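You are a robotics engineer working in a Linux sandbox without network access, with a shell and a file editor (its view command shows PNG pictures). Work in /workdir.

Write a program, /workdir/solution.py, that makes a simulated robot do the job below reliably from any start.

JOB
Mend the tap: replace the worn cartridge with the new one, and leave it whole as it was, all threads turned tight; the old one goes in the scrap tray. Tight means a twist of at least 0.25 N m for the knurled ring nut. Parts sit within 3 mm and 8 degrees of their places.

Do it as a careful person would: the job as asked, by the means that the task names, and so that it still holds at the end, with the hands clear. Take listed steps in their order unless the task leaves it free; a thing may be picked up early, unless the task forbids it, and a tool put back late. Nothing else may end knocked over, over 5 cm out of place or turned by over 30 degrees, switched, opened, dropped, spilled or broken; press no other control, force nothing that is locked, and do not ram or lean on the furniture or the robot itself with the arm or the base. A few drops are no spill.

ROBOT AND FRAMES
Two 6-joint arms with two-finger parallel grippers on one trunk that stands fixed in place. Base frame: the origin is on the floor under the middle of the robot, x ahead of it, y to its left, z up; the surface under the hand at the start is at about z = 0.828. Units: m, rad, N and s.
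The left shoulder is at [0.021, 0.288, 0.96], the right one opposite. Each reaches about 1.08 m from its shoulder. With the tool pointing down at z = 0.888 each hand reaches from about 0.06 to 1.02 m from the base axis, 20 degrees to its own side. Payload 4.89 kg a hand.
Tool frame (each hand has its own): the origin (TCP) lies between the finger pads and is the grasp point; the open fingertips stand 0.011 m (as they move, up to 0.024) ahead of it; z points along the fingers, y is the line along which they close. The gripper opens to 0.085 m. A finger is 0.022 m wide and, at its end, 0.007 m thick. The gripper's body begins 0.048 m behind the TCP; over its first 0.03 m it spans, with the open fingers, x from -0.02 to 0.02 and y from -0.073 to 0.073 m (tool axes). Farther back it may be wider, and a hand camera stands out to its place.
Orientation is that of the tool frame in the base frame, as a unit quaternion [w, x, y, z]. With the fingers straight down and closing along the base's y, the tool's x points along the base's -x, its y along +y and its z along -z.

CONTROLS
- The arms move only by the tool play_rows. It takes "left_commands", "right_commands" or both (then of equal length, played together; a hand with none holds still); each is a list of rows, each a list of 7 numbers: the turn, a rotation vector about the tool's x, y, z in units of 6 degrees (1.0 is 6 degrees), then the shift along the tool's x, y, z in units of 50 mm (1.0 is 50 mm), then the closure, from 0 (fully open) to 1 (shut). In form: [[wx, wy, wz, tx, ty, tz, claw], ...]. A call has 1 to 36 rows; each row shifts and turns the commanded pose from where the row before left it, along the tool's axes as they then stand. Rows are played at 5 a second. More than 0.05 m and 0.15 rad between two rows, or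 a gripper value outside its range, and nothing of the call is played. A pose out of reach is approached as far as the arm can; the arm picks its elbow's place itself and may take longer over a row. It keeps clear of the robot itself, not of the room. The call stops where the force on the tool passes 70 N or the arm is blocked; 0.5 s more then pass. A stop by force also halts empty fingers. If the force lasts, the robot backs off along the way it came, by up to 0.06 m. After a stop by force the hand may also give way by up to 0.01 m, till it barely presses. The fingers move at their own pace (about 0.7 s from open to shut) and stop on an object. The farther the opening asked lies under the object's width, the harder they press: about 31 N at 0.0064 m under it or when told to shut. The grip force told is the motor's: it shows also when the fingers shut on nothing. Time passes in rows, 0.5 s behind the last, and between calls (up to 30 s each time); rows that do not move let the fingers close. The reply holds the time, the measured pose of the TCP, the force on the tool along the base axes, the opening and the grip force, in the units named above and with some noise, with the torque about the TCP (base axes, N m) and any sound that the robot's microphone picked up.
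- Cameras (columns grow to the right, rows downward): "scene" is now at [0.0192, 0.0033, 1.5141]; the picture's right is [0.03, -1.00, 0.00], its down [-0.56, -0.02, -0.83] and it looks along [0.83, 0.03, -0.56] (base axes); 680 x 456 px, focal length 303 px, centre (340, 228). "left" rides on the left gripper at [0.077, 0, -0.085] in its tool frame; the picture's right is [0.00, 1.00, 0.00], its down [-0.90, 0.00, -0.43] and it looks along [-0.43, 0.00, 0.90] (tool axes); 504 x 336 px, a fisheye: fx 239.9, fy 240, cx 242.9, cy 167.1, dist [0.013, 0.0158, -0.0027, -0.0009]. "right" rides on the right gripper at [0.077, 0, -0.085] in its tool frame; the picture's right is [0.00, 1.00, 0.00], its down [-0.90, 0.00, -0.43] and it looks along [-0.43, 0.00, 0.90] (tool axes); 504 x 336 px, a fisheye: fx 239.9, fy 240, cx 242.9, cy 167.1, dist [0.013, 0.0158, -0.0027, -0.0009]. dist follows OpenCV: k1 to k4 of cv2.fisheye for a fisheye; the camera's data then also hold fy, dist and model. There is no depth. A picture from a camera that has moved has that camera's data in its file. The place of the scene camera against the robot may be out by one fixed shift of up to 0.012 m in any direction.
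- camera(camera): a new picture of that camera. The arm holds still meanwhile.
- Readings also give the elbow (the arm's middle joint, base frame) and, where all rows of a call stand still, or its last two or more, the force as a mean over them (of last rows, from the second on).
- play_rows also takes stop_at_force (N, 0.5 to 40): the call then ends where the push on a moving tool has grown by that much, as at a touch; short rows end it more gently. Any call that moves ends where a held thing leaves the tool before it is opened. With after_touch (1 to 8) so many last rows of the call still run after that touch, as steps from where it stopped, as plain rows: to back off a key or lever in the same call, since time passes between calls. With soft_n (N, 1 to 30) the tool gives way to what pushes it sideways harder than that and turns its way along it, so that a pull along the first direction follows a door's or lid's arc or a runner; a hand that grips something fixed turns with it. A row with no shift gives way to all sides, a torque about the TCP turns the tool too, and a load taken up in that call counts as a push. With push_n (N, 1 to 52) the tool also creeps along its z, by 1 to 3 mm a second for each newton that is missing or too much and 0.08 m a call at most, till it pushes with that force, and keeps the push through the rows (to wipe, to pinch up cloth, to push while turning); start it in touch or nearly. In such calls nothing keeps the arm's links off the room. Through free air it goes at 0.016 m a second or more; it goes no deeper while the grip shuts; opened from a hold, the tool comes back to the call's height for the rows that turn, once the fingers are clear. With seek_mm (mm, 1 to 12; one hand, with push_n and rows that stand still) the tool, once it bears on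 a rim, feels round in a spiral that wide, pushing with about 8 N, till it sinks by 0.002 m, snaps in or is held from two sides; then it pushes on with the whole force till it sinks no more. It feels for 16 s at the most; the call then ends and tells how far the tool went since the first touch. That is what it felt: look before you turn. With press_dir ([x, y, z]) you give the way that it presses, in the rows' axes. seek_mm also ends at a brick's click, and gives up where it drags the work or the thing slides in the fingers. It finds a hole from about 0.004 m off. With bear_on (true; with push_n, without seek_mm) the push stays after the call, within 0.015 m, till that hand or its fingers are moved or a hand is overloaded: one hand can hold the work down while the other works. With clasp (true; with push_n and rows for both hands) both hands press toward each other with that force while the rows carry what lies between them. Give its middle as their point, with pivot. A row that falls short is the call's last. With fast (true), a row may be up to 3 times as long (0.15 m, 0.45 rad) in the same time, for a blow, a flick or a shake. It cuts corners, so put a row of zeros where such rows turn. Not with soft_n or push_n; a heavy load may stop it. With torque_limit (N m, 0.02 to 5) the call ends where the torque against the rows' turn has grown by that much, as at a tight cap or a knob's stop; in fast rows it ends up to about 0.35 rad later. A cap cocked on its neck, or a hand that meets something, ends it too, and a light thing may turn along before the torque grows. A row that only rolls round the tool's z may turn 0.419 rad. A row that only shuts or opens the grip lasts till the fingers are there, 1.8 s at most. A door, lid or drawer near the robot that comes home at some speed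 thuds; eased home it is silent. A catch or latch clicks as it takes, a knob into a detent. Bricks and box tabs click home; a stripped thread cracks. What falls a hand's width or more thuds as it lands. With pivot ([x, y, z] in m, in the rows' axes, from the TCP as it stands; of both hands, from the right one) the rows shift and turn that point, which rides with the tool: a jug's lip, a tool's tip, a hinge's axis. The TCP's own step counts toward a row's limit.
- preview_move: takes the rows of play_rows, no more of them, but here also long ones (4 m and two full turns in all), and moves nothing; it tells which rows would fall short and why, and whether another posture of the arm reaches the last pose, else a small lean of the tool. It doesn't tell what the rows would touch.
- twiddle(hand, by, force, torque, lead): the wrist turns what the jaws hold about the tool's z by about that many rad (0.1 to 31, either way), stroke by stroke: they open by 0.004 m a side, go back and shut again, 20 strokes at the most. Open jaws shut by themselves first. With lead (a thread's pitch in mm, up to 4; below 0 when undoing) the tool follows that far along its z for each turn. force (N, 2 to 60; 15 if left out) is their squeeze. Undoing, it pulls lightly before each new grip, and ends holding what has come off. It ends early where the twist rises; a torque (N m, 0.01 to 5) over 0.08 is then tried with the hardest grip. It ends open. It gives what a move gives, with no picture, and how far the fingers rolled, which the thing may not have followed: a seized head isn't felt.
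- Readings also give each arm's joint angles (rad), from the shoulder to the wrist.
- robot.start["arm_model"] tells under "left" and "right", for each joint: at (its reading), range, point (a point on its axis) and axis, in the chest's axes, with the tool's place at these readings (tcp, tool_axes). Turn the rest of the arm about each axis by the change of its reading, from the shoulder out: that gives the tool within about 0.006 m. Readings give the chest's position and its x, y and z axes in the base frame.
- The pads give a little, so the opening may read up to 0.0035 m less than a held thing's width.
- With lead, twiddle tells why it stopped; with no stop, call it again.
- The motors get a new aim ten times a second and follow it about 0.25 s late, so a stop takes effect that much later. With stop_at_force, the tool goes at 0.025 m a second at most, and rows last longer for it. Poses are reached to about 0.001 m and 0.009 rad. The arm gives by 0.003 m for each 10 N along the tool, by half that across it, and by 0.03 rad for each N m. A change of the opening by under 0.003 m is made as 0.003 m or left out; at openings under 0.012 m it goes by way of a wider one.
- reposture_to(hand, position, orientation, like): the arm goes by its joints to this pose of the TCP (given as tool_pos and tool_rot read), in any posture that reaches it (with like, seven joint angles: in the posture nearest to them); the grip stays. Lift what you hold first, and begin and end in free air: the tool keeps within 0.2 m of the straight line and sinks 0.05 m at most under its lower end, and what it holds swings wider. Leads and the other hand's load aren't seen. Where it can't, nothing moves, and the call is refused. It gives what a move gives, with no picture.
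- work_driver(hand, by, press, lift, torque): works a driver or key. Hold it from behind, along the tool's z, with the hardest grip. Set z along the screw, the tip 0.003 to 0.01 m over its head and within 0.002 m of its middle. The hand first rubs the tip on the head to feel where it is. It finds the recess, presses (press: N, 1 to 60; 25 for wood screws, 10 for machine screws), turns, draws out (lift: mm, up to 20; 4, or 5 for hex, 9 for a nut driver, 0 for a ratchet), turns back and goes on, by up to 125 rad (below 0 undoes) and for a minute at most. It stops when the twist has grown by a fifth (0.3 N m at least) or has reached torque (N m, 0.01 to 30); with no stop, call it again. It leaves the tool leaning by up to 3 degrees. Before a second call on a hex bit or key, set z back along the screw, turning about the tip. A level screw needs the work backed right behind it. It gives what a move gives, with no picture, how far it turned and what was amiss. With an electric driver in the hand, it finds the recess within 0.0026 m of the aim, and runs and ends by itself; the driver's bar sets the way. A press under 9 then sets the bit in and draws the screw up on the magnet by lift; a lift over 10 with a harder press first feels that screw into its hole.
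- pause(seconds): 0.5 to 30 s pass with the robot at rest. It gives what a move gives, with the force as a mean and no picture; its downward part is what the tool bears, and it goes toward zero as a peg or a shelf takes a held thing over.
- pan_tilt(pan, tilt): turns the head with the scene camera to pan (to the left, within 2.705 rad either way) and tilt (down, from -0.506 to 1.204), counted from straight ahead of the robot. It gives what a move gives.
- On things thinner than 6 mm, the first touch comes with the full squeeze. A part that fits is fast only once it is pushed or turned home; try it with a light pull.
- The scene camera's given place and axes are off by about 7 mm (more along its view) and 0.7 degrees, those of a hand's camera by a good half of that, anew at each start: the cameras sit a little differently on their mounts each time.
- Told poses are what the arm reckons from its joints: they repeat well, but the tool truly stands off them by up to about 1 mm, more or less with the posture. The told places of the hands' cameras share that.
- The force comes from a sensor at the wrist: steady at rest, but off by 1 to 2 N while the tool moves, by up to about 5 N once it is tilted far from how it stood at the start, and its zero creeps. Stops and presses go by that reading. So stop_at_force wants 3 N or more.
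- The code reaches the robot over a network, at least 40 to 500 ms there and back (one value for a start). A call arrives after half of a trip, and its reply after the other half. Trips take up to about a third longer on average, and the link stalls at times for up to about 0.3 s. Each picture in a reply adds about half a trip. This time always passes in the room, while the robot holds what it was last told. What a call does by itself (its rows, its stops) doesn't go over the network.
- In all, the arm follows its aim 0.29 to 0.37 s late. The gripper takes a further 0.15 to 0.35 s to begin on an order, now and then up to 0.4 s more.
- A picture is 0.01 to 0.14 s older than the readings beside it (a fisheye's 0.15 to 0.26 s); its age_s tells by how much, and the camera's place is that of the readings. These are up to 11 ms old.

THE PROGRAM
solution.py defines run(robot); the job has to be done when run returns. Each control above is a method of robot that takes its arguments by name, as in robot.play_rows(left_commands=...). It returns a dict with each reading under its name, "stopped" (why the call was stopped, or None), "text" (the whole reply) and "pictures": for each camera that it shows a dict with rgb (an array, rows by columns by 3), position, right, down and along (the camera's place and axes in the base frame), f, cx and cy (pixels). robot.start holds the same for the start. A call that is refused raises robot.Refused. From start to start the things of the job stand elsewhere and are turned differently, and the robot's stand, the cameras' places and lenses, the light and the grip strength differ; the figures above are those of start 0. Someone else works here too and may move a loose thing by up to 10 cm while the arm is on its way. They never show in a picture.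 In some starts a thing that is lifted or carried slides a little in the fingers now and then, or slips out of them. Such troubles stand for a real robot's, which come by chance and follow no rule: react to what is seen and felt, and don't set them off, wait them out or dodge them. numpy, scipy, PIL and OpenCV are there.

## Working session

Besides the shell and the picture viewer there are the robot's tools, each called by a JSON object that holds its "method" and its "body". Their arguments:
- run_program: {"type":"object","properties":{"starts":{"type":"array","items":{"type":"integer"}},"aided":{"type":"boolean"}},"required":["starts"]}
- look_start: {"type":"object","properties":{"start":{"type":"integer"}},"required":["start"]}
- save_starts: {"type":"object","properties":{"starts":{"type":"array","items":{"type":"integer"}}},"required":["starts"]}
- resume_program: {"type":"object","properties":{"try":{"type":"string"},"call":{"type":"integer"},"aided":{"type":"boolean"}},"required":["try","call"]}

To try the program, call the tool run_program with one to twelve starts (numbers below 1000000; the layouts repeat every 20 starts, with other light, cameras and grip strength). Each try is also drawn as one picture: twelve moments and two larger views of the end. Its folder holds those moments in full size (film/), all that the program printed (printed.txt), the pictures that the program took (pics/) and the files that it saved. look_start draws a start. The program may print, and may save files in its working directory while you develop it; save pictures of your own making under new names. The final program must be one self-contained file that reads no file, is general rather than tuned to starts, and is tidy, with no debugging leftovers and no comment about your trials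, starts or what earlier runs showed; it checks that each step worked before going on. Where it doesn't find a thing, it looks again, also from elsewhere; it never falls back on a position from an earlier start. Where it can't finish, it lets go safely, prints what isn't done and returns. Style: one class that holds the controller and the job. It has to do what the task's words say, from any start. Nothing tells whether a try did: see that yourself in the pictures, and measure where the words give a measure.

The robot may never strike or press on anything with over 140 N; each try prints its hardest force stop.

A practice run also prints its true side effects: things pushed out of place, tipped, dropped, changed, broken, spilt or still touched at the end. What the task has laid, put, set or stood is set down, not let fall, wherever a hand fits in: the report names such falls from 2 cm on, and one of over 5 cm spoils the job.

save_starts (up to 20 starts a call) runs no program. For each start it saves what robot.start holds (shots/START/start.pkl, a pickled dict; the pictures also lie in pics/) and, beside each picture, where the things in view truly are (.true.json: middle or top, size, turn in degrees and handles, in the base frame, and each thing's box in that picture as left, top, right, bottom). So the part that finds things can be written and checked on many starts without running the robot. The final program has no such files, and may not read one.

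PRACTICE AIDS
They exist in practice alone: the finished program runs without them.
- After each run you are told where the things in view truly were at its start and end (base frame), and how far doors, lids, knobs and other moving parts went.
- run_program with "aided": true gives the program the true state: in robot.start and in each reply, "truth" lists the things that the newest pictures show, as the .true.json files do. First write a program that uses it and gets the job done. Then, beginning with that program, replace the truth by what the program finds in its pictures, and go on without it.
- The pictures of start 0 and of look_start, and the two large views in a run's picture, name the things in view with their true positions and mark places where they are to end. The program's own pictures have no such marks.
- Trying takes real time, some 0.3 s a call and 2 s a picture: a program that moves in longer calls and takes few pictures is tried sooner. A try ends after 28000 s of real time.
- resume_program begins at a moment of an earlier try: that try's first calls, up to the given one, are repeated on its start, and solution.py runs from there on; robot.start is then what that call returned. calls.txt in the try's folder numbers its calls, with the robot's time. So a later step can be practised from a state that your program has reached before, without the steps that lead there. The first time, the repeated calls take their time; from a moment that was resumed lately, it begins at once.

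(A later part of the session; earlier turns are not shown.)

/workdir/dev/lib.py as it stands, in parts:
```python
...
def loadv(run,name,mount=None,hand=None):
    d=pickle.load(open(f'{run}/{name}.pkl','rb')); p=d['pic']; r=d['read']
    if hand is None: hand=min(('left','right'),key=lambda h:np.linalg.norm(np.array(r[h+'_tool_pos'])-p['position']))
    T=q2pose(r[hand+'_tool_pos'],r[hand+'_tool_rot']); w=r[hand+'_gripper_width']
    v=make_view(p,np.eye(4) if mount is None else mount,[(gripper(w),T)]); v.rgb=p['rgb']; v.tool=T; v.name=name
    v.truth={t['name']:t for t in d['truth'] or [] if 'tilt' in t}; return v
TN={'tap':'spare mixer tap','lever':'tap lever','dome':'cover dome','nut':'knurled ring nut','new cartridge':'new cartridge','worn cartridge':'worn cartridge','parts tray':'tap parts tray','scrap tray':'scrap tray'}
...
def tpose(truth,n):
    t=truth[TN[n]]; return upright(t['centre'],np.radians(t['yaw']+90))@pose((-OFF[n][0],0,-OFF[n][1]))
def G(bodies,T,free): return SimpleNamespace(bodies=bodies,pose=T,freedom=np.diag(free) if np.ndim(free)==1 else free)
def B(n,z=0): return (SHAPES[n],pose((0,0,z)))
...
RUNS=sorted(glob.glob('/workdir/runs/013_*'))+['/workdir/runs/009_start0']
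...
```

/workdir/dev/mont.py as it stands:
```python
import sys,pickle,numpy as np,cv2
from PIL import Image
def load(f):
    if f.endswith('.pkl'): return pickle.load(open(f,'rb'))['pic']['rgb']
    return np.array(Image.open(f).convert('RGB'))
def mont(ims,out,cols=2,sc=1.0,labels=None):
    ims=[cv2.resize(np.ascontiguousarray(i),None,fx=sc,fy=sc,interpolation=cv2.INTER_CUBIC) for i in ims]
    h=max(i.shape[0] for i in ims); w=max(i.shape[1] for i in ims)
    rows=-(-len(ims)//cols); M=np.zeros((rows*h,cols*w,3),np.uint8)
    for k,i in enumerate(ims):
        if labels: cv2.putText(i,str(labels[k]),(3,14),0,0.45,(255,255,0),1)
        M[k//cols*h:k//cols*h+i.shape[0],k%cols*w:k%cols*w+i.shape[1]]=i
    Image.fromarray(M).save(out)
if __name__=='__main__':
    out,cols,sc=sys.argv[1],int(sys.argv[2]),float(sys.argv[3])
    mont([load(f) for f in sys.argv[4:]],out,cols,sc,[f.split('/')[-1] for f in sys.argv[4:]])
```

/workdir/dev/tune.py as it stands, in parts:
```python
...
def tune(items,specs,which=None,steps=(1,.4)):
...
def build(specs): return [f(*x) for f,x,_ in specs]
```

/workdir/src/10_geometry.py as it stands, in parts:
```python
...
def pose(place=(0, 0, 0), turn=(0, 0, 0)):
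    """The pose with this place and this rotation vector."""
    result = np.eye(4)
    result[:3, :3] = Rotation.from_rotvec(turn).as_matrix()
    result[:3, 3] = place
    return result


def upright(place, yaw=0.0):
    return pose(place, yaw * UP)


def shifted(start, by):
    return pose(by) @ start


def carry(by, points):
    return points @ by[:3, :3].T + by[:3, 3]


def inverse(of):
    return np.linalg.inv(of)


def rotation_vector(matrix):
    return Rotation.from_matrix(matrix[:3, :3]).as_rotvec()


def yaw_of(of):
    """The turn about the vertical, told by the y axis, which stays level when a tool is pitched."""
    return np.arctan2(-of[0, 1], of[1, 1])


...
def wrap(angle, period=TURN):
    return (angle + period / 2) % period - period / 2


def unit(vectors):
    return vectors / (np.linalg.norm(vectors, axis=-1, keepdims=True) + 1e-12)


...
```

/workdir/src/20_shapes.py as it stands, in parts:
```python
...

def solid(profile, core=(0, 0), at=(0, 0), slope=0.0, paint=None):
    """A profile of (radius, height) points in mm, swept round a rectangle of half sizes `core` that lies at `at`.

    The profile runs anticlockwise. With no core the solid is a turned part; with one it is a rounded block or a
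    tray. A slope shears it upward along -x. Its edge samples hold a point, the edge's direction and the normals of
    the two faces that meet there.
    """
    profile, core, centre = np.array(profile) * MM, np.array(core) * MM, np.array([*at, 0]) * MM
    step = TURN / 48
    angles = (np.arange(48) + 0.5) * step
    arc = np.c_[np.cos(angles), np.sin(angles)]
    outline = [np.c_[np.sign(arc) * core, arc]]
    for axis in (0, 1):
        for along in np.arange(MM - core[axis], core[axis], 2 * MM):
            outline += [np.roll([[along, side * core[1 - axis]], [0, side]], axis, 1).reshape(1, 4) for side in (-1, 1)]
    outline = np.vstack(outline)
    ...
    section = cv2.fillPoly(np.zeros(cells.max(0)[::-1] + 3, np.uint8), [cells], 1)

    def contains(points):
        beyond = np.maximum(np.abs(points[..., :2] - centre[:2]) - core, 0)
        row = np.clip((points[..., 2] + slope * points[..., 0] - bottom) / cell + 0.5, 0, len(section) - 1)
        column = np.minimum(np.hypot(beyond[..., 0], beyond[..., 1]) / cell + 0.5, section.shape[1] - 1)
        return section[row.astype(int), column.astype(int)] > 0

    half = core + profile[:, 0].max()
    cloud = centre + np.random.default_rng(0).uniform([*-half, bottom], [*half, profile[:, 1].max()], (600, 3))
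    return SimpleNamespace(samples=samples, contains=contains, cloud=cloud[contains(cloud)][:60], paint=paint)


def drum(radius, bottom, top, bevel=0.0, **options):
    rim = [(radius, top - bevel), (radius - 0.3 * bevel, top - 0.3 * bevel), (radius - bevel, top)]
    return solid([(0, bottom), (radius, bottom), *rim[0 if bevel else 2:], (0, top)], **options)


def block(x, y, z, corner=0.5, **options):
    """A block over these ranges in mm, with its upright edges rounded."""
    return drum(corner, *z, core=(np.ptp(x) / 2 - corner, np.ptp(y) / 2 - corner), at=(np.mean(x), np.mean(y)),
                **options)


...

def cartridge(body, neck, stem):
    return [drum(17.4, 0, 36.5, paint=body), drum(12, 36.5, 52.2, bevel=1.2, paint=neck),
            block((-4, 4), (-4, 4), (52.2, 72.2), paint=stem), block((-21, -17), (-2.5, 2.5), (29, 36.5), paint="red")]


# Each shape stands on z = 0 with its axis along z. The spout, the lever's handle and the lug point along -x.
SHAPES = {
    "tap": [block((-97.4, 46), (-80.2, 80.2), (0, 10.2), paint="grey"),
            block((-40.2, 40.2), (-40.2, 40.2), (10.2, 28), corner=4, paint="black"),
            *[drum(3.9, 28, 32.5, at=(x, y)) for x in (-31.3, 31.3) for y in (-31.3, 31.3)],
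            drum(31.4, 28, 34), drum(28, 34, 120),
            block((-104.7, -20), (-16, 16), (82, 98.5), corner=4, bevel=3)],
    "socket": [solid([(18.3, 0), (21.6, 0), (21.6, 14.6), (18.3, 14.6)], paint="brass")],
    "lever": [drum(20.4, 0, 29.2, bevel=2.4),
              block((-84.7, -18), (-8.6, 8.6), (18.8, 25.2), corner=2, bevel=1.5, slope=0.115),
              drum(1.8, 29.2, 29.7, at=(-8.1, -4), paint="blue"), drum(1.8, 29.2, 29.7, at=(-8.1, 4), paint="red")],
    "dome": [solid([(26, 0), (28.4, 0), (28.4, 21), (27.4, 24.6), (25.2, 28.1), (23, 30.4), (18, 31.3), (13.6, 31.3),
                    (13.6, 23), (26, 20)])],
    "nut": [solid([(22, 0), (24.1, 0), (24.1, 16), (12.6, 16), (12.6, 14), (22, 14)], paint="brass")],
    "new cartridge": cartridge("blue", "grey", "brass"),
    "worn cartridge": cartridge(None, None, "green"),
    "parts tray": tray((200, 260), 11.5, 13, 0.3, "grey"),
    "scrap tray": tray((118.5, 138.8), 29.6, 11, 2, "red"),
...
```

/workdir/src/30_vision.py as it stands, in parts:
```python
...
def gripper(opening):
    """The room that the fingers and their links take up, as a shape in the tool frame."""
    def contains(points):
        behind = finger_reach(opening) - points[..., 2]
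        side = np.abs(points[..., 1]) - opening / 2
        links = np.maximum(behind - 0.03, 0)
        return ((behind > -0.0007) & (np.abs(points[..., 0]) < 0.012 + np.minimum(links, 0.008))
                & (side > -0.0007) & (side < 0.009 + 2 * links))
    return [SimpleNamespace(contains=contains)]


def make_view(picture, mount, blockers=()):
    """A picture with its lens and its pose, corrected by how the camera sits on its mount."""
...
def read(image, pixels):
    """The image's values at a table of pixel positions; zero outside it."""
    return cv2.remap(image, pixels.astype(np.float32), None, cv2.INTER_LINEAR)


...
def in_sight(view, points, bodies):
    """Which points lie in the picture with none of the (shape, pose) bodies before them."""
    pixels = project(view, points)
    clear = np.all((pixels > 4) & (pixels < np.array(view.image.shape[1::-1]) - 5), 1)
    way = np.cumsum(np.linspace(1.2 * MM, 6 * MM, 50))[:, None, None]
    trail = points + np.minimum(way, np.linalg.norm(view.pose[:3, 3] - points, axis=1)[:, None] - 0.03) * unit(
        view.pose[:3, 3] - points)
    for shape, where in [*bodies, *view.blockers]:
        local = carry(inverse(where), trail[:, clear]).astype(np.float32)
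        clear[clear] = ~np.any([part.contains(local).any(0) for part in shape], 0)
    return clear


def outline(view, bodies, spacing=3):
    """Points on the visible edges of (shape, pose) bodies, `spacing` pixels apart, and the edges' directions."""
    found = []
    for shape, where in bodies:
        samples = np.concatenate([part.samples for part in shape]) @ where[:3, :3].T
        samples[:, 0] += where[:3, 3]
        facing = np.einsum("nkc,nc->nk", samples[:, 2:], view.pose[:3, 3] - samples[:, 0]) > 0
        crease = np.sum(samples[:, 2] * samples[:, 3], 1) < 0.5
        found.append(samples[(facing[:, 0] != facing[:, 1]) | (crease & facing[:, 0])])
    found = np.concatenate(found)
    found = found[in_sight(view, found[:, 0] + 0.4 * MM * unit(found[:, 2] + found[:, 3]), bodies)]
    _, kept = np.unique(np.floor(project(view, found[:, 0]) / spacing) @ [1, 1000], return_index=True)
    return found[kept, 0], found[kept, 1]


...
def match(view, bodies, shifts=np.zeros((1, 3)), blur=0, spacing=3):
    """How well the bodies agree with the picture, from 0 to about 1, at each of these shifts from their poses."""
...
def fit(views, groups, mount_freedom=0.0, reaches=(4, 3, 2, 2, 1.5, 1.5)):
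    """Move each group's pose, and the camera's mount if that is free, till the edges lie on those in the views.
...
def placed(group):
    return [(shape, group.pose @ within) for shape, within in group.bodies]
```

View /workdir/view/a.png

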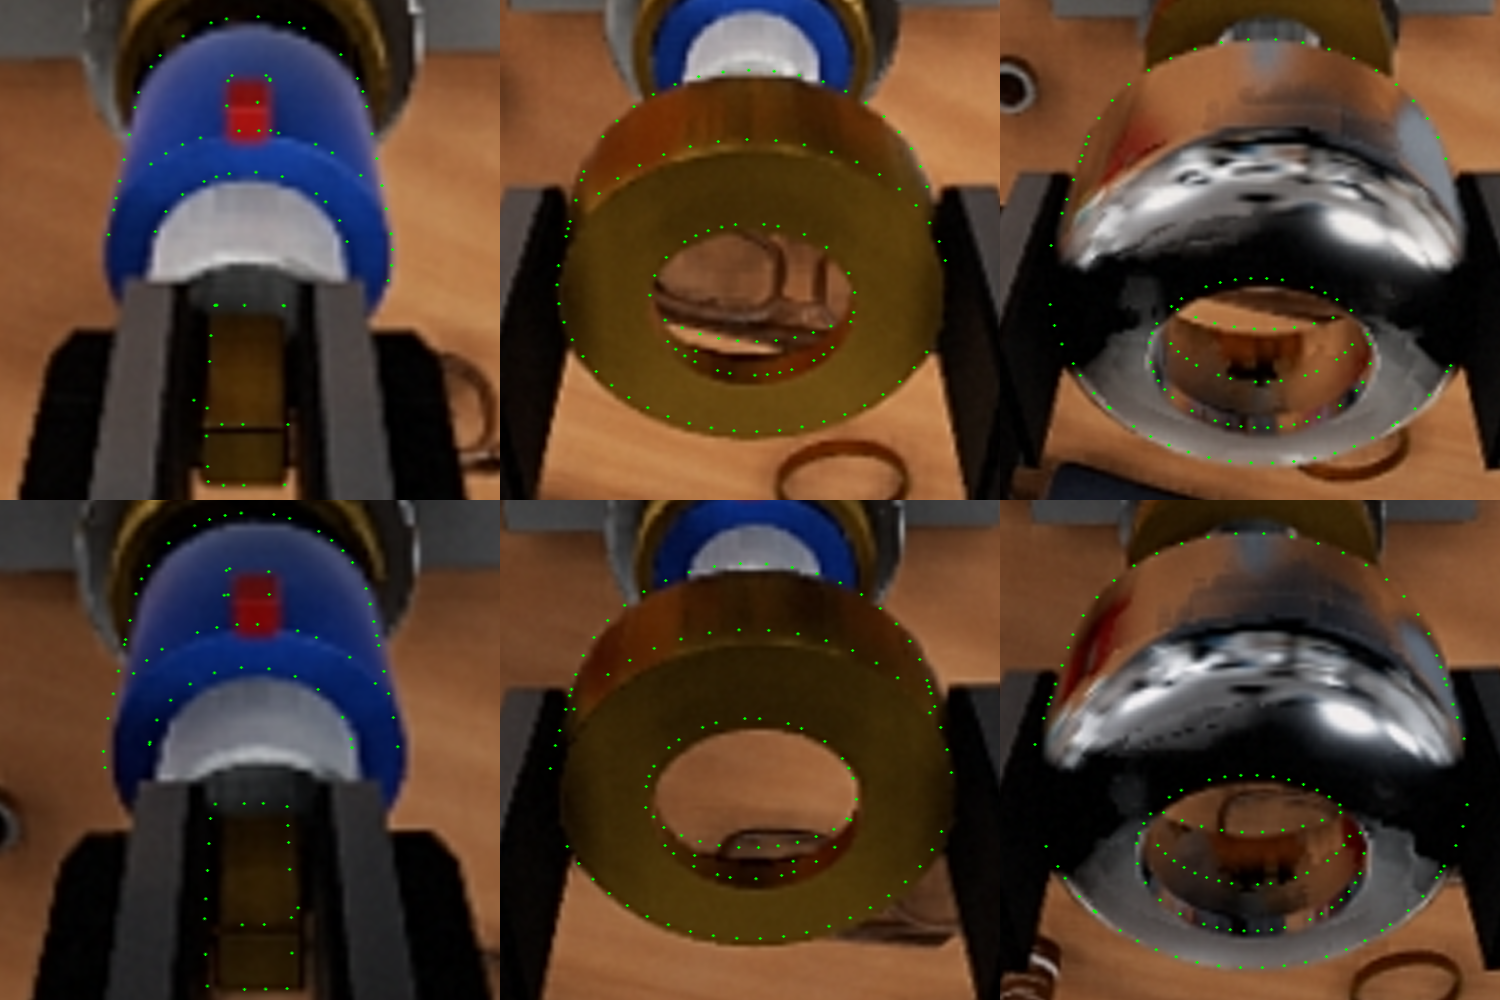

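```bash
cd /workdir && python - <<'E'
s=open('src/20_shapes.py').read()
s=s.replace('def solid(profile, core=(0, 0), at=(0, 0), slope=0.0, paint=None):','def solid(profile, bevel=0.0, core=(0, 0), at=(0, 0), slope=0.0, paint=None):')
s=s.replace('''    profile, core, centre = np.array(profile) * MM,''','''    profile, core, centre = bevelled(np.array(profile), bevel) * MM,''')
s=s.replace('''def solid(''','''def bevelled(profile, bevel):
    """The profile with its corners rounded, but for those on the axis."""
    points = []
    for before, corner, after in zip(np.roll(profile, 1, 0), profile, np.roll(profile, -1, 0)):
        back, on = bevel * unit(before - corner), bevel * unit(after - corner)
        points += [corner + back, corner + 0.3 * (back + on), corner + on] if bevel and corner[0] else [corner]
    return np.array(points)


def solid(''')
a=s.index('def drum('); b=s.index('def block(')
s=s[:a]+'''def drum(radius, bottom, top, **options):
    return solid([(0, bottom), (radius, bottom), (radius, top), (0, top)], **options)


'''+s[b:]
open('src/20_shapes.py','w').write(s)
s=open('src/30_vision.py').read()
s=s.replace("samples[:, 3], 1) < 0.5","samples[:, 3], 1) < 0.75")
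open('src/30_vision.py','w').write(s)
E
cat > dev/t8.py <<'E'
from tune import *
import lib,os
from multiprocessing import Pool
cv2.setNumThreads(1)
np.set_printoptions(precision=1)
M=pickle.load(open('dev/mounts.pkl','rb'))
S={'tap':[(lambda a,b,w,h:block((a,b),(-w,w),(0,h),paint='grey'),[-97.4,46,80.2,10.2],[]),
 (lambda w,h,c:block((-w,w),(-w,w),(10,h),corner=c,paint='black'),[40.2,28,4],[]),
 *[(lambda r,h,d,sx=sx,sy=sy:drum(r,28,h,at=(sx*d,sy*d)),[3.9,32.5,31.3],[]) for sx in(-1,1) for sy in (-1,1)],
 (lambda r,h:drum(r,28,h),[31.4,34],[]),(lambda r,h,bv:drum(r,34,h,bevel=bv),[28,120,1],[]),
 (lambda a,w,b,h,bv:block((a,-20),(-w,w),(b,h),corner=4,bevel=bv),[-104.7,16,82,98.5,3],[])],
 'nut':[(lambda r,q,h,t,b,bv:solid([(22,b),(r,b),(r,h),(q,h),(q,t),(22,t)],bevel=bv),[24.1,12.6,16,13.5,0,.6],[])],
 'dome':[(lambda r,a,r1,r2,r3,h,q,t,b:solid([(26,b),(r,b),(r,a),(r1,a+(h-a)*.35),(r2,a+(h-a)*.68),(r3,a+(h-a)*.9),(18,h),(q,h),(q,t),(26,20)]),[28.2,21,27.4,25.2,23,31,13.6,23,0],[])],
 'new cartridge':[(lambda r,b,h,bv:drum(r,b,h,bevel=bv),[17.5,0,36.5,1],[]),(lambda r,b,h,bv:drum(r,b,h,bevel=bv),[12,36.5,52.2,1],[]),(lambda w,b,h:block((-w,w),(-w,w),(b,h)),[4,52.2,72.2],[]),(lambda a,w,b,h:block((a,-17),(-w,w),(b,h)),[-20.5,2.5,29,36],[])],
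 'lever':[(lambda r,h,bv:drum(r,0,h,bevel=bv),[20.6,29.2,2],[]),(lambda a,w,b,h,s,bv:block((a,-18),(-w,w),(b-s*.86,h-s*.86),corner=2,slope=s/100,bevel=bv),[-85,8.8,28.7,35,11.5,1.5],[2]),(lambda r,h,x,y:drum(r,h-.3,h,at=(x,-y)),[1.8,29.7,-8.1,4],[]),(lambda r,h,x,y:drum(r,h-.3,h,at=(x,y)),[1.8,29.7,-8.1,4],[])],
 'socket':[(lambda r,q,h,b:solid([(q,b),(r,b),(r,h),(q,h)]),[21.6,18.3,14.6,0],[])]}
if os.path.exists('dev/dims.json'):
    for k,xs in json.load(open('dev/dims.json')).items():
        for sp,x in zip(S[k],xs): sp[1][:]=x
Z={'tap':0,'socket':.120,'worn cartridge':.100,'new cartridge':.100,'nut':.125,'dome':.120,'lever':.153}
ST={'s_dome':['dome','worn cartridge'],'s_nut':['nut','worn cartridge'],'s_nut2':['nut','worn cartridge'],'s_old':['socket','worn cartridge'],'s_empty':['socket'],'s_empty2':['socket'],'s_new':['socket','new cartridge'],'s_nutnew':['nut','new cartridge'],'s_domenew':['dome','new cartridge'],'lever_grip':['dome','lever'],'dome_grip':['dome','worn cartridge'],'new_in':['socket','new cartridge'],'tray0':['dome','lever'],**{'cal%d'%i:['dome','lever'] for i in range(8)}}
def setshapes():
    for k in S: SHAPES[k]=build(S[k])
    SHAPES['worn cartridge']=build(S['new cartridge'])
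_o=lib.outline
def outl(view,bodies,spacing=3):
    if bodies[0][0] is SHAPES['tap'] and len(bodies)==1 and getattr(view,'stage',None): bodies=bodies+[(SHAPES[p],bodies[0][1]@pose((0,0,Z[p]))) for p in view.stage]
    return _o(view,bodies,spacing)
def views(run):
    V=[]
    for n,st in ST.items():
        if os.path.exists(f'{run}/{n}.pkl') and not('start6' in run and n=='s_domenew'): v=loadv(run,n,M[run]['left']); v.stage=st; V.append(v)
    return V
def cal(run):
    lib.outline=outl; V=views(run); tr={}
    for v in V[::-1]: tr={**v.truth,**tr} if v.name.startswith(('cal','tray0')) else tr
    gs=[G([B('tap')],M[run]['tap'],[.02,.02,.0005,0,0,.1])]+[G([B(n)],tpose(tr,n),[.02,.02,.001,0,0,.1]) for n in ('parts tray','scrap tray')]
    fit(V,gs,[.004]*3+[.007]*3,reaches=(2,2,1.5,1.5)); lib.outline=_o
    return inverse(V[0].told)@V[0].pose,gs[0].pose
def tn(obj):
    items=[]
    for run in RUNS:
        T=M[run]['tap']
        for v in views(run):
            st=['tap']+v.stage
            if obj in ('tap','dome') and v.name in('cal0','cal2','cal4','cal6'): continue
            for p in st:
                if p==obj or (p=='worn cartridge' and obj=='new cartridge' and v.name=='s_old'): items.append((v,T@pose((0,0,Z[p])),[(SHAPES[q],T@pose((0,0,Z[q]))) for q in st if q!=p]))
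        for n in {'nut':['nut_up','nut_held1'],'dome':['dome_up','dome_held1'],'new cartridge':['new_held1'],'lever':['lever_up']}.get(obj,[]):
            if not os.path.exists(f'{run}/{n}.pkl'): continue
            v=loadv(run,n,M[run]['left'])
            if v.truth[TN[obj]]['tilt']>1: continue
            T1=shifted(tpose(v.truth,obj),M[run]['err']); g=G([B(obj)],T1,[.00004,.0001,.00004,0,0,.02]); fit([v],[g],reaches=(2,)); items.append((v,g.pose,[]))
    if obj=='tap': items=items[::2]
    print(obj,len(items)); tune(items,S[obj],steps=(.5,.2)); return [x for _,x,_ in S[obj]]
for it in range(int(sys.argv[1])):
    setshapes()
    with Pool(2) as p: R=p.map(cal,RUNS)
    for run,(m,T) in zip(RUNS,R):
        M[run]['err']=M[run]['err']+(T-M[run]['tap'])[:3,3]; M[run]['left']=m; M[run]['tap']=T; print(m[:3,3]/MM,rotation_vector(m)/MM,M[run]['err']/MM,flush=True)
    with Pool(2) as p: R=p.map(tn,list(S),1)
    for k,xs in zip(S,R):
        for sp,x in zip(S[k],xs): sp[1][:]=x
    json.dump(dict(zip(S,R)),open('dev/dims.json','w')); pickle.dump(M,open('dev/mounts.pkl','wb'))
E
export OMP_NUM_THREADS=1 OPENBLAS_NUM_THREADS=1; time python dev/t8.py 2 > /tmp/o1 2>&1; tail -36 /tmp/o1
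```

```text
1 [-85.5, 8.8, 28.7, 34.1, 11.7, 0.8] 0.491->0.515
2 [1.8, 29.2, -8.1, 4] 0.585->0.624
3 [2.2, 28.7, -8.3, 4.2] 0.563->0.741
[ 1.6 -3.7  3.3] [-9.4 -2.7  1.5] [-0.6  0.  -0.2]
[-0.3 -1.8 -0.7] [-3.4  2.8  8.4] [-0.  -1.4  0.3]
[ 0.2 -0.1  2.3] [-8.1  0.7  0.4] [-0.6 -0.3 -0.6]
[ 2.6 -0.8 -4.7] [ 0.2  3.1 -0.5] [-1.3  0.4 -0.5]
[ 0.1 -1.7  5.2] [0.1 6.6 7.4] [ 0.1  0.2 -0.2]
[ 2.4 -2.6 -7. ] [0.5 5.1 8.3] [-0.1 -0.8 -0.1]
[ 4.1  1.5 -3.2] [-1.9  3.2  0.1] [ 0.4  0.5 -0.8]
nut 33
0 [24.6, 12.1, 16.7, 11.4, -1.4, 1.5] 0.442->0.470
tap 58
0 [-97.4, 46, 80.2, 9.7] 0.641->0.641
1 [40.2, 27.2, 3.7] 0.607->0.609
2 [3.9, 32.3, 31.5] 0.728->0.729
3 [3.9, 31.7, 31.5] 0.742->0.742
4 [3.9, 31.9, 31.2] 0.694->0.703
dome 74
0 [28.7, 21.5, 27.4, 25.3, 22.6, 32.2, 13.6, 21.7, 1.0] 0.419->0.427
5 [3.5, 33.8, 31.1] 0.619->0.638
new cartridge 39
0 [17.5, 3.8, 37.3, 0.3] 0.527->0.534
6 [31.4, 34.4] 0.687->0.690
1 [11.7, 37.5, 52.2, 0.5] 0.599->0.599
2 [4, 53.9, 72.4] 0.484->0.484
7 [28.2, 121.0, 1.4] 0.540->0.564
3 [-20.4, 2.3, 29.4, 37.8] 0.572->0.587
lever 77
0 [19.6, 29.9, 2.9] 0.445->0.445
8 [-104.5, 15.8, 84.6, 98.5, 0.9] 0.506->0.517
1 [-85.5, 8.8, 28.7, 33.9, 11.3, 0.8] 0.520->0.522
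socket 35
0 [21.1, 17.9, 15.3, -1.6] 0.564->0.565
2 [1.8, 29.2, -8.1, 4] 0.631->0.631
3 [2.2, 28.7, -8.3, 4.0] 0.740->0.741
real	3m1.033s
user	5m7.805s
sys	0m4.356s
```

```bash
cd /workdir && python - <<'E'
s=open('src/20_shapes.py').read()
a=s.index('def cartridge('); b=s.index('    "new cartridge"')
s=s[:a]+'''def cartridge(body, neck, stem):
    return [drum(17.5, 3, 37.3, bevel=0.4, paint=body), drum(11.8, 37.3, 52.2, bevel=0.5, paint=neck),
            block((-4, 4), (-4, 4), (52.6, 72.3), paint=stem),
            block((-20.5, -17), (-2.4, 2.4), (29.3, 37.3), paint="red")]


# Each shape stands on z = 0 with its axis along z. The spout, the lever's handle and the lug point along -x.
SHAPES = {
    "tap": [block((-97.4, 46), (-80.2, 80.2), (0, 9.8), paint="grey"),
            block((-40.2, 40.2), (-40.2, 40.2), (10, 27.4), corner=3.8, paint="black"),
            *[drum(3.9, 27.4, 32.3, at=(x, y)) for x in (-31.3, 31.3) for y in (-31.3, 31.3)],
            drum(31.4, 28, 34.3), drum(28.1, 34, 120.6, bevel=1.2),
            block((-104.6, -20), (-15.9, 15.9), (83, 98.5), corner=4, bevel=1.5)],
    "socket": [solid([(18, 0), (21.2, 0), (21.2, 15.2), (18, 15.2)], paint="brass")],
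    "lever": [drum(20.2, 0, 29.5, bevel=2.6),
              block((-85.4, -18), (-8.8, 8.8), (18.5, 24.4), corner=2, bevel=1, slope=0.114),
              drum(2, 28.7, 29.1, at=(-8.2, -4), paint="blue"), drum(2, 28.7, 29.1, at=(-8.2, 4), paint="red")],
    "dome": [solid([(26, 0.5), (28.5, 0.5), (28.5, 21.5), (27.4, 25.1), (25.3, 28.6), (22.6, 30.9), (18, 31.8),
                    (13.6, 31.8), (13.6, 22), (26, 20)])],
    "nut": [solid([(22, -0.5), (24.6, -0.5), (24.6, 16.5), (12.2, 16.5), (12.2, 12), (22, 12)], bevel=1.2,
                  paint="brass")],
'''+s[b:]
open('src/20_shapes.py','w').write(s)
E
export OMP_NUM_THREADS=1 OPENBLAS_NUM_THREADS=1; python dev/t6.py
```

```text
s_dome 7 mean [-0.   0.2  0.   0.1  6.9] sd [0.1 0.2 0.  0.2 0.3] minq 0.64
s_nut 7 mean [0.  0.1 0.  0.1 5.7] sd [0.1 0.2 0.  0.3 0.6] minq 0.47
s_nut2 7 mean [-0.2  0.1 -0.   0.2  6. ] sd [0.2 0.2 0.  0.2 0.3] minq 0.56
s_old 7 mean [-0.1  0.2  0.   0.2  6. ] sd [0.2 0.2 0.  0.3 0.5] minq 0.51
s_empty 7 mean [-0.2  0.2 -0.   0.1  6. ] sd [0.2 0.2 0.  0.1 0.3] minq 0.56
s_empty2 7 mean [0.  0.  0.  0.1 6. ] sd [0.2 0.2 0.  0.2 0.4] minq 0.53
s_new 7 mean [-0.1  0.   0.   0.1  6.5] sd [0.2 0.1 0.  0.2 0.4] minq 0.60
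s_nutnew 6 mean [ 0.   0.2 -0.   0.1  6.2] sd [0.2 0.2 0.  0.1 0.4] minq 0.53
s_domenew 6 mean [-0.2  0.1  0.   0.1  6.8] sd [0.3 0.1 0.  0.1 0.3] minq 0.61
s_end 6 mean [-0.1  0.1  0.  -0.1  6.6] sd [0.2 0.2 0.  0.1 0.4] minq 0.59
lever_grip 7 mean [-0.   0.3  0.8 -0.1  0.1  0.8 -0.1  0.3  4.6] sd [0.7 0.5 0.5 0.5 0.1 1.8 0.3 0.5 0.7] minq 0.34
lever_up 7 mean [ 0.2  0.4  0.7  0.1  0.   1.3 -0.1  0.1  5.1] sd [0.6 0.4 0.6 0.6 0.1 1.2 0.2 0.3 0.6] minq 0.43
lever_held1 6 mean [ 0.5  0.2  0.2  0.3 -0.1  1.6  0.1  0.2  5.3] sd [0.4 0.5 0.2 0.7 0.3 0.5 0.3 0.4 0.6] minq 0.42
dome_grip 7 mean [-0.1  0.4  0.1  0.1 -0.   2.8 -0.   0.   4.2] sd [0.3 0.4 0.5 0.3 0.1 1.8 0.  0.  0.2] minq 0.37
dome_up 7 mean [ 0.   0.2 -0.6  0.1  0.   0.2 -0.   0.   5.8] sd [0.4 0.6 0.3 0.4 0.1 0.1 0.  0.  0.5] minq 0.47
dome_held1 6 mean [ 0.2  0.1 -0.5  0.2  0.1  0.5  0.   0.7  5.8] sd [0.3 0.3 0.3 0.4 0.2 0.3 0.  0.5 0.2] minq 0.54
nut_up 7 mean [-0.6  0.3 -0.1  0.   0.1  0.5 -0.   0.1  3.8] sd [0.8 0.5 0.9 0.4 0.  0.4 0.  0.3 0.7] minq 0.28
nut_held1 7 mean [-0.2  0.2 -0.2  0.2  0.1  0.9 -0.  13.1  3.5] sd [ 0.4  0.4  0.7  0.5  0.1  0.6  0.  31.4  1.3] minq 0.07
new_held0 7 mean [ 0.   0.1  0.5  0.4 -0.1  0.7 -0.3  0.4  4.3] sd [0.4 0.5 0.1 0.5 0.3 0.4 0.5 0.5 0.6] minq 0.35
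new_held1 7 mean [-0.4  0.1  0.8  0.2  0.1  0.8  0.1  0.3  5.6] sd [0.2 0.6 0.4 0.7 0.2 0.2 0.2 0.5 0.3] minq 0.52
```

```bash
cd /workdir && cat >> src/30_vision.py <<'E'

def make_group(bodies, where, freedom):
    return SimpleNamespace(bodies=bodies, pose=where, freedom=np.eye(6) * freedom)


def spun(where, angle):
    """The pose turned about the vertical through its own place."""
    return upright(where[:3, 3], angle) @ shifted(where, -where[:3, 3])


def grid(radius, step):
    line = step * np.arange(-np.ceil(radius / step), np.ceil(radius / step) + 1)
    return np.array([[x, y, 0] for x in line for y in line])


def search(view, bodies, guesses, radius, freedom):
    """The best match of the bodies within a level radius of the (pose, yaw span) guesses, and its pose."""
    size = max(np.linalg.norm(carry(within, part.samples[:, 0])[:, :2], axis=1).max()
               for shape, within in bodies for part in shape)
    pixel = np.linalg.norm(guesses[0][0][:3, 3] - view.pose[:3, 3]) / view.focal[0]
    step = min(np.clip(size / 7, 2 * pixel, 5 * pixel), max(radius / 2, 2 * pixel))
    turn, tile = 1.3 * step / size, 90 * pixel
    tiles = [shift for shift in grid(max(radius - tile / 2, 0), tile) if np.linalg.norm(shift) < radius + tile / 2]
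    trials = [(shifted(spun(where, angle), shift), span) for where, span in guesses for shift in tiles
              for angle in turn * np.arange(-round(span / turn), round(span / turn) + 1)]
    shifts = grid(min(radius, tile / 2), step)
    for keep in (10, 5, 2):
        scored = []
        for where, span in trials:
            scores = match(view, placed(make_group(bodies, where, 0)), shifts, round(step / pixel) * 0.6, 4)
            scored.append((scores.max(), shifted(where, shifts[scores.argmax()]), span))
        scored = sorted(scored, key=lambda entry: -entry[0])[:keep]
        if step < 2.5 * pixel and keep < 10:
            break
        step, turn = max(step / 2, pixel), turn / 2
        shifts = grid(2 * step, step)
        trials = [(spun(where, angle), span) for _, where, span in scored for angle in ((-turn, 0, turn) if span else (0,))]
    groups = [make_group(bodies, where, freedom) for _, where, _ in scored[:2]]
    for group in groups:
        fit([view], [group])
    return max(((match(view, placed(group))[0], group.pose) for group in groups), key=lambda entry: entry[0])

E
cat > dev/t9.py <<'E'
from lib import *
from multiprocessing import Pool
cv2.setNumThreads(1)
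def job(k):
    s=pickle.load(open(f'shots/{k}/start.pkl','rb')); v=make_view(s['pictures']['scene'],np.eye(4)); v.rgb=s['pictures']['scene']['rgb']
    tr={}
    for f in glob.glob(f'shots/{k}/pics/*.true.json'): tr.update({t['name']:t for t in json.load(open(f))['things'] if 'tilt' in t})
    o=str(k)
    for n,bodies,span in [('tap',[B('tap'),B('dome',.12),B('lever',.153)],np.pi),('scrap tray',[B('scrap tray')],np.pi/2),('parts tray',[B('parts tray')],np.pi/2),('new cartridge',[B('new cartridge',.004)],0)]:
        t=time.time(); q,T=search(v,bodies,[(pose((.65,0,.828)),span)],.42,[.02,.02,.001,0,0,.2])
        e=(T-tpose(tr,n))[:2,3]/MM if TN[n] in tr else np.array([np.nan]*2); ey=np.degrees(wrap(yaw_of(T)-yaw_of(tpose(tr,n)),2*span or 1e-6)) if TN[n] in tr else np.nan
        o+=' | %s q%.2f %4.0f %4.0f y%4.0f %.0fs'%(n[:5],q,*e,ey,time.time()-t)
    return o
with Pool(2) as p:
    for o in p.imap(job,range(20)): print(o,flush=True)
s=pickle.load(open(f'shots/0/start.pkl','rb')); print(s['arm_model']); print({k:v for k,v in s['pictures']['left'].items() if k!='rgb'}); print(list(s))
E
export OMP_NUM_THREADS=1 OPENBLAS_NUM_THREADS=1; time python dev/t9.py
```

```text
0 | tap q0.38    3   -2 y  -0 42s | scrap q0.61    1    1 y   1 2s | parts q0.78  nan  nan y nan 4s | new c q0.37    2   -6 y  -0 0s
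1 | tap q0.38    1   -9 y   0 28s | scrap q0.64  nan  nan y nan 2s | parts q0.75  nan  nan y nan 3s | new c q0.29    4   -7 y   0 0s
2 | tap q0.35   18   -8 y   0 29s | scrap q0.56   12  -11 y   0 1s | parts q0.81   14   -2 y  -0 3s | new c q0.36   16   -4 y   0 0s
3 | tap q0.36    5    9 y   2 28s | scrap q0.53  nan  nan y nan 1s | parts q0.81    3    7 y  -0 3s | new c q0.38    1    7 y  -0 0s
4 | tap q0.41    4   -5 y  -1 42s | scrap q0.67    6   -3 y   1 2s | parts q0.77    3   -4 y  -0 4s | new c q0.38    3   -5 y  -0 0s
5 | tap q0.33    6    8 y   2 30s | scrap q0.56    3    4 y   1 1s | parts q0.78   -0   11 y   1 3s | new c q0.28    1    9 y  -0 0s
6 | tap q0.32   37    3 y   0 32s | scrap q0.54   39   -7 y   0 2s | parts q0.76   31   10 y   3 3s | new c q0.26  501 -189 y  -0 0s
7 | tap q0.35  -10   -7 y   0 51s | scrap q0.66   -7   -9 y   1 2s | parts q0.82  -13   -7 y   0 5s | new c q0.29  -13   -6 y  -0 0s
8 | tap q0.35   -3   -9 y   0 48s | scrap q0.56  nan  nan y nan 2s | parts q0.85  nan  nan y nan 5s | new c q0.40   -2  -11 y  -0 0s
9 | tap q0.36   13   -6 y   1 29s | scrap q0.54   10   -6 y   1 1s | parts q0.84  nan  nan y nan 3s | new c q0.30    8   -6 y  -0 0s
10 | tap q0.36    0   -3 y   0 44s | scrap q0.58   -5   -9 y   0 2s | parts q0.82  nan  nan y nan 4s | new c q0.39   -5   -1 y  -0 0s
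11 | tap q0.40   -7    9 y   1 31s | scrap q0.65   -7   10 y   1 1s | parts q0.80   -7    8 y  -0 3s | new c q0.38   -8    7 y   0 0s
12 | tap q0.41    4  -12 y  -1 30s | scrap q0.62    0   -7 y  -0 1s | parts q0.81  nan  nan y nan 3s | new c q0.32    7  -12 y   0 0s
13 | tap q0.38   18   -6 y   0 83s | scrap q0.51   17   -5 y   0 3s | parts q0.77  nan  nan y nan 8s | new c q0.32   16   -8 y  -0 1s
14 | tap q0.35  -11   -1 y  -2 50s | scrap q0.58  -17    7 y   1 2s | parts q0.73   -6   -5 y  -1 5s | new c q0.27  -10   -3 y  -0 0s
15 | tap q0.34   27   17 y   0 30s | scrap q0.65  nan  nan y nan 2s | parts q0.77   31   30 y  -0 3s | new c q0.33   29   27 y  -0 0s
16 | tap q0.32   -2  -17 y  -0 31s | scrap q0.59   -1  -12 y   0 2s | parts q0.71    3  -21 y  -1 2s | new c q0.32    1  -21 y  -0 0s
17 | tap q0.37   15    0 y   0 47s | scrap q0.63   10   -3 y   0 2s | parts q0.69    8   10 y   0 4s | new c q0.36   11    6 y   0 0s
18 | tap q0.30    6   14 y   0 31s | scrap q0.62    2   13 y   1 1s | parts q0.78   11   22 y  -0 3s | new c q0.32    9   16 y   0 0s
19 | tap q0.34    0   18 y   0 29s | scrap q0.60  nan  nan y nan 2s | parts q0.78  nan  nan y nan 2s | new c q0.29   -3   15 y  -0 0s
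{'left': {'at': [0.28606, -0.08866, 0.0, 1.38352, 1.29503, 1.57062, 0.28623], 'range': [[-2.96706, 2.96706], [-1.65806, 1.95477], [0.0, 0.0], [0.03491, 2.86234], [-1.15192, 4.76475], [-2.96706, 2.96706], [-3.05433, 3.05433]], 'point': [[0.06, 0.42, 0.0], [0.0211, 0.2876, 0.0], [0.0211, 0.2876, 0.0], [0.022, 0.4239, 0.4233], [0.3838, 0.3174, 0.5301], [0.348, 0.1956, 0.5301], [0.4439, 0.1674, 0.4301]], 'axis': [[0.0, 0.0, -1.0], [0.2822, 0.9593, 0.0], [0.0, 0.0, 0.0], [0.2822, 0.9593, 0.0], [-0.2822, -0.9593, 0.0], [0.9593, -0.2822, 0.0002], [-0.0001, 0.0002, 1.0]], 'slides': [False, False, False, False, False, False, False], 'tcp': [0.4439, 0.1673, 0.2881], 'tool_axes': [[-1.0, -0.0002, -0.0001], [-0.0002, 1.0, -0.0002], [0.0001, -0.0002, -1.0]]}, 'right': {'at': [0.11013, -0.0473, 0.0, 1.44932, 1.40185, 1.5694, 0.10978], 'range': [[-2.96706, 2.96706], [-1.65806, 1.95477], [0.0, 0.0], [0.03491, 2.86234], [-1.15192, 4.76475], [-2.96706, 2.96706], [-3.05433, 3.05433]], 'point': [[0.06, -0.42, 0.0], [0.0448, -0.2828, 0.0], [0.0448, -0.2828, 0.0], [0.0393, -0.4153, 0.4245], [0.4234, -0.3728, 0.4903], [0.4094, -0.2465, 0.4903], [0.5087, -0.2354, 0.3903]], 'axis': [[0.0, 0.0, 1.0], [-0.1099, 0.9939, 0.0], [0.0, 0.0, 0.0], [-0.1099, 0.9939, 0.0], [0.1099, -0.9939, 0.0], [-0.9939, -0.1099, 0.0002], [-0.0004, 0.0013, -1.0]], 'slides': [False, False, False, False, False, False, False], 'tcp': [0.5087, -0.2352, 0.2483], 'tool_axes': [[-1.0, -0.0003, 0.0004], [-0.0003, 1.0, 0.0013], [-0.0004, 0.0013, -1.0]]}}
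{'position': array([0.37, 0.17, 1.33]), 'right': array([0., 1., 0.]), 'down': array([ 0.9 , -0.  ,  0.43]), 'along': array([ 0.43,  0.  , -0.9 ]), 'f': 239.9, 'cx': 242.9, 'cy': 167.1, 'fy': 240.0, 'dist': array([ 0.01,  0.02, -0.  , -0.  ]), 'model': 'fisheye', 'age_s': 0.195}
['stopped', 'text', 'time_s', 'left_tool_pos', 'left_tool_rot', 'left_contact_force', 'left_ft_torque', 'left_gripper_width', 'left_grip_force', 'left_joint angles', 'left_elbow', 'right_tool_pos', 'right_tool_rot', 'right_contact_force', 'right_ft_torque', 'right_gripper_width', 'right_grip_force', 'right_joint angles', 'right_elbow', 'chest position', 'chest axes', 'head pan, tilt', 'pictures', 'arm_model']
real	7m36.311s
user	14m2.244s
sys	0m17.481s
```

```bash
cd /workdir && python - <<'E'
s=open('src/20_shapes.py').read()
a=s.index('    half = core + profile'); b=s.index('def drum(')
s=s[:a]+'''    low, high = samples[:, 0].min(0), samples[:, 0].max(0)
    cloud = np.random.default_rng(0).uniform(low, high, (600, 3))
    return SimpleNamespace(samples=samples, contains=contains, low=low, high=high, paint=paint,
                           cloud=cloud[contains(cloud)][:40])


'''+s[b:]
open('src/20_shapes.py','w').write(s)
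s=open('src/30_vision.py').read()
s=s.replace("return [SimpleNamespace(contains=contains)]","return [SimpleNamespace(contains=contains, low=np.array([-0.02, -0.1, -0.08]), high=np.array([0.02, 0.1, 0.025]))]")
a=s.index('    way = np.cumsum'); b=s.index('def outline(')
s=s[:a]+'''    for shape, where in [*bodies, *view.blockers]:
        start = carry(inverse(where), points)
        ray = unit(carry(inverse(where), view.pose[:3, 3]) - start) + 1e-9
        for part in shape:
            walls = (np.array([part.low, part.high])[:, None] - start) / ray
            enter, leave = np.maximum(walls.min(0).max(1), 1.2 * MM), walls.max(0).min(1)
            test = clear & (enter < leave)
            if test.any():
                way = np.linspace(enter[test], leave[test], 16)[..., None]
                clear[test] = ~part.contains(start[test] + way * ray[test]).any(0)
    return clear


'''+s[b:]
s=s.replace('''        samples = np.concatenate([part.samples for part in shape]) @ where[:3, :3].T
        samples[:, 0] += where[:3, 3]
        facing = np.einsum("nkc,nc->nk", samples[:, 2:], view.pose[:3, 3] - samples[:, 0]) > 0
        crease = np.sum(samples[:, 2] * samples[:, 3], 1) < 0.75
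        found.append(samples[(facing[:, 0] != facing[:, 1]) | (crease & facing[:, 0])])
''','''        samples = np.concatenate([part.samples for part in shape])
        facing = np.einsum("nkc,nc->nk", samples[:, 2:], carry(inverse(where), view.pose[:3, 3]) - samples[:, 0]) > 0
        crease = np.einsum("nc,nc->n", samples[:, 2], samples[:, 3]) < 0.75
        samples = samples[(facing[:, 0] != facing[:, 1]) | (crease & facing[:, 0])] @ where[:3, :3].T
        samples[:, 0] += where[:3, 3]
        found.append(samples)
''')
s=s.replace("turn, tile = 1.3 * step / size, 90 * pixel","turn, tile = 1.3 * step / size, 120 * pixel")
open('src/30_vision.py','w').write(s)
E
cat > dev/t10.py <<'E'
from lib import *
import cProfile,pstats
s=pickle.load(open(f'shots/0/start.pkl','rb')); v=make_view(s['pictures']['scene'],np.eye(4))
pr=cProfile.Profile(); pr.enable(); print(search(v,[B('tap'),B('dome',.12),B('lever',.153)],[(pose((.65,0,.828)),np.pi)],.42,[.02,.02,.001,0,0,.2])); pr.disable(); pstats.Stats(pr).sort_stats('tottime').print_stats(6)
for k in range(20):
    tr={}
    for f in glob.glob(f'shots/{k}/pics/*.true.json'): tr.update({t['name']:t for t in json.load(open(f))['things'] if 'tilt' in t})
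    L=[t for n,t in tr.items() if 'leaf' in n or 'card' in n]; s=pickle.load(open(f'shots/{k}/start.pkl','rb'))
    print(k,'tap',tr['spare mixer tap']['centre'][:2],'tray',tr.get('tap parts tray',{}).get('centre'),[(t['centre'],t['size'],t['yaw']) for t in L],s['left_tool_pos'],s['right_tool_pos'])
E
export OMP_NUM_THREADS=1 OPENBLAS_NUM_THREADS=1; python dev/t10.py | cut -c1-200; grep -n -i -B1 -A1 "thud" runs/013_start5/log.txt | cut -c1-330 | head -5; grep -o '"stopped": "[^"]*"' runs/013_start*/truth.jsonl | cut -d'"' -f4 | sed 's/[0-9.]\+/N/g' | sort | uniq -c
```

```text
(np.float64(0.380372441609832), array([[ 1.  ,  0.04,  0.  ,  0.67],
       [-0.04,  1.  ,  0.  , -0.06],
       [ 0.  ,  0.  ,  1.  ,  0.83],
       [ 0.  ,  0.  ,  0.  ,  1.  ]]))
         1201173 function calls (1201130 primitive calls) in 6.675 seconds

   Ordered by: internal time
   List reduced from 194 to 6 due to restriction <6>

   ncalls  tottime  percall  cumtime  percall filename:lineno(function)
     5422    1.681    0.000    1.681    0.000 /workdir/src/30_vision.py:31(project)
   165473    1.428    0.000    1.428    0.000 {method 'reduce' of 'numpy.ufunc' objects}
      416    0.798    0.002    6.529    0.016 /workdir/src/30_vision.py:123(match)
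     2092    0.672    0.000    3.121    0.001 /workdir/src/30_vision.py:71(in_sight)
     7610    0.429    0.000    0.490    0.000 /workdir/src/20_shapes.py:55(contains)
     2034    0.336    0.000    0.336    0.000 {remap}


0 tap [0.641, -0.061] tray None [] [0.4442, 0.1673, 1.2482] [0.5087, -0.2353, 1.2083]
1 tap [0.739, 0.056] tray None [] [0.4359, 0.1864, 1.2524] [0.4572, -0.1268, 1.1795]
2 tap [0.663, 0.047] tray [0.663, 0.31, 0.834] [] [0.5014, 0.2505, 1.2266] [0.4543, -0.1374, 1.2307]
3 tap [0.596, 0.132] tray [0.614, 0.39, 0.834] [] [0.5129, 0.3196, 1.2347] [0.3707, -0.1143, 1.2521]
4 tap [0.559, 0.069] tray [0.564, 0.34, 0.834] [([0.561, 0.709, 0.961], [0.42, 0.193, 0.265], -96.0)] [0.5587, 0.3709, 1.1756] [0.5371, -0.1592, 1.1716]
5 tap [0.602, 0.007] tray [0.564, 0.279, 0.834] [] [0.537, 0.1593, 1.1621] [0.4895, -0.2725, 1.2401]
6 tap [0.6, 0.034] tray [0.598, 0.327, 0.834] [] [0.4848, 0.2811, 1.2225] [0.4592, -0.1177, 1.2253]
7 tap [0.57, -0.034] tray [0.51, 0.276, 0.834] [] [0.5117, 0.2286, 1.1934] [0.4439, -0.1668, 1.2429]
8 tap [0.689, -0.102] tray None [] [0.383, 0.0632, 1.2238] [0.4874, -0.2757, 1.2319]
9 tap [0.527, 0.045] tray None [] [0.4384, 0.181, 1.2642] [0.5085, -0.2356, 1.2132]
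10 tap [0.579, -0.041] tray None [] [0.3754, 0.0986, 1.2573] [0.58, -0.2746, 1.1777]
11 tap [0.504, -0.056] tray [0.512, 0.208, 0.834] [] [0.448, 0.1553, 1.2162] [0.5474, -0.2565, 1.1835]
12 tap [0.613, 0.008] tray None [] [0.4286, 0.2016, 1.2375] [0.5216, -0.2054, 1.1666]
13 tap [0.525, -0.046] tray None [] [0.3781, 0.0871, 1.2285] [0.4762, -0.296, 1.2164]
14 tap [0.612, -0.062] tray [0.62, 0.225, 0.834] [] [0.5441, 0.1352, 1.1619] [0.487, -0.276, 1.1875]
15 tap [0.543, 0.042] tray [0.58, 0.337, 0.834] [] [0.4885, 0.2754, 1.2384] [0.3659, -0.129, 1.2628]
16 tap [0.559, 0.025] tray [0.552, 0.281, 0.834] [] [0.5158, 0.2989, 1.1718] [0.5303, -0.1811, 1.1765]
17 tap [0.612, -0.028] tray [0.598, 0.247, 0.834] [] [0.5344, 0.169, 1.1833] [0.5293, -0.2914, 1.1975]
18 tap [0.732, 0.045] tray [0.7, 0.343, 0.834] [] [0.5431, 0.3272, 1.196] [0.537, -0.1624, 1.1656]
19 tap [0.653, 0.095] tray None [] [0.4742, 0.3003, 1.2389] [0.3821, -0.0696, 1.2478]
55- t145 at [ 0.631  -0.0045  1.0315] yaw -0.37 e 0.0 -0.4 -3.5 F [-0.23, 0.09, -0.35] T [-0.03, -0.04, -0.02] w 0.0491 31.0   |nut [0.63, -0.004, 1.021] -4.0 t0
56: t148 at [0.6228 0.1803 1.0427] yaw -1.17 e 8.7 -102.0 -7.3 F [-0.4, -0.6, 0.4] T [0.1, -0.07, 0.0] w 0.0013 1.8 row 6 (left hand): the held thing left the tool; the commanded pose is {'heard': 'thud'} |knurled ring nut [0.639, 0.12, 0.853] -45.0 t90
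57- t150 at [0.6142 0.2825 0.8664] yaw -1.17 e 0.1 0.2 -0.1 F [0.0, 0.1, -0.46] T [0.05, -0.09, 0.01] w 0.0 21.6   |knurled ring nut [0.639, 0.12, 0.853] -45.0 t90
      1 stopped in row N (left hand): it sank and bears again, or is held from two sides; the commanded pose is now the measured one
     38 stopped in row N (left hand): the force on the tool changed by as much as was asked; the commanded pose now lies on the row's line, as far along as the tool got
      1 stopped in row N (left hand): the held thing left the tool; the commanded pose is now the measured one
      5 stopped in row N (left hand): the torque grew by the amount asked; the commanded pose is now the measured one
      6 stopped in row N (right hand): the force on the tool changed by as much as was asked; the commanded pose now lies on the row's line, as far along as the tool got
```

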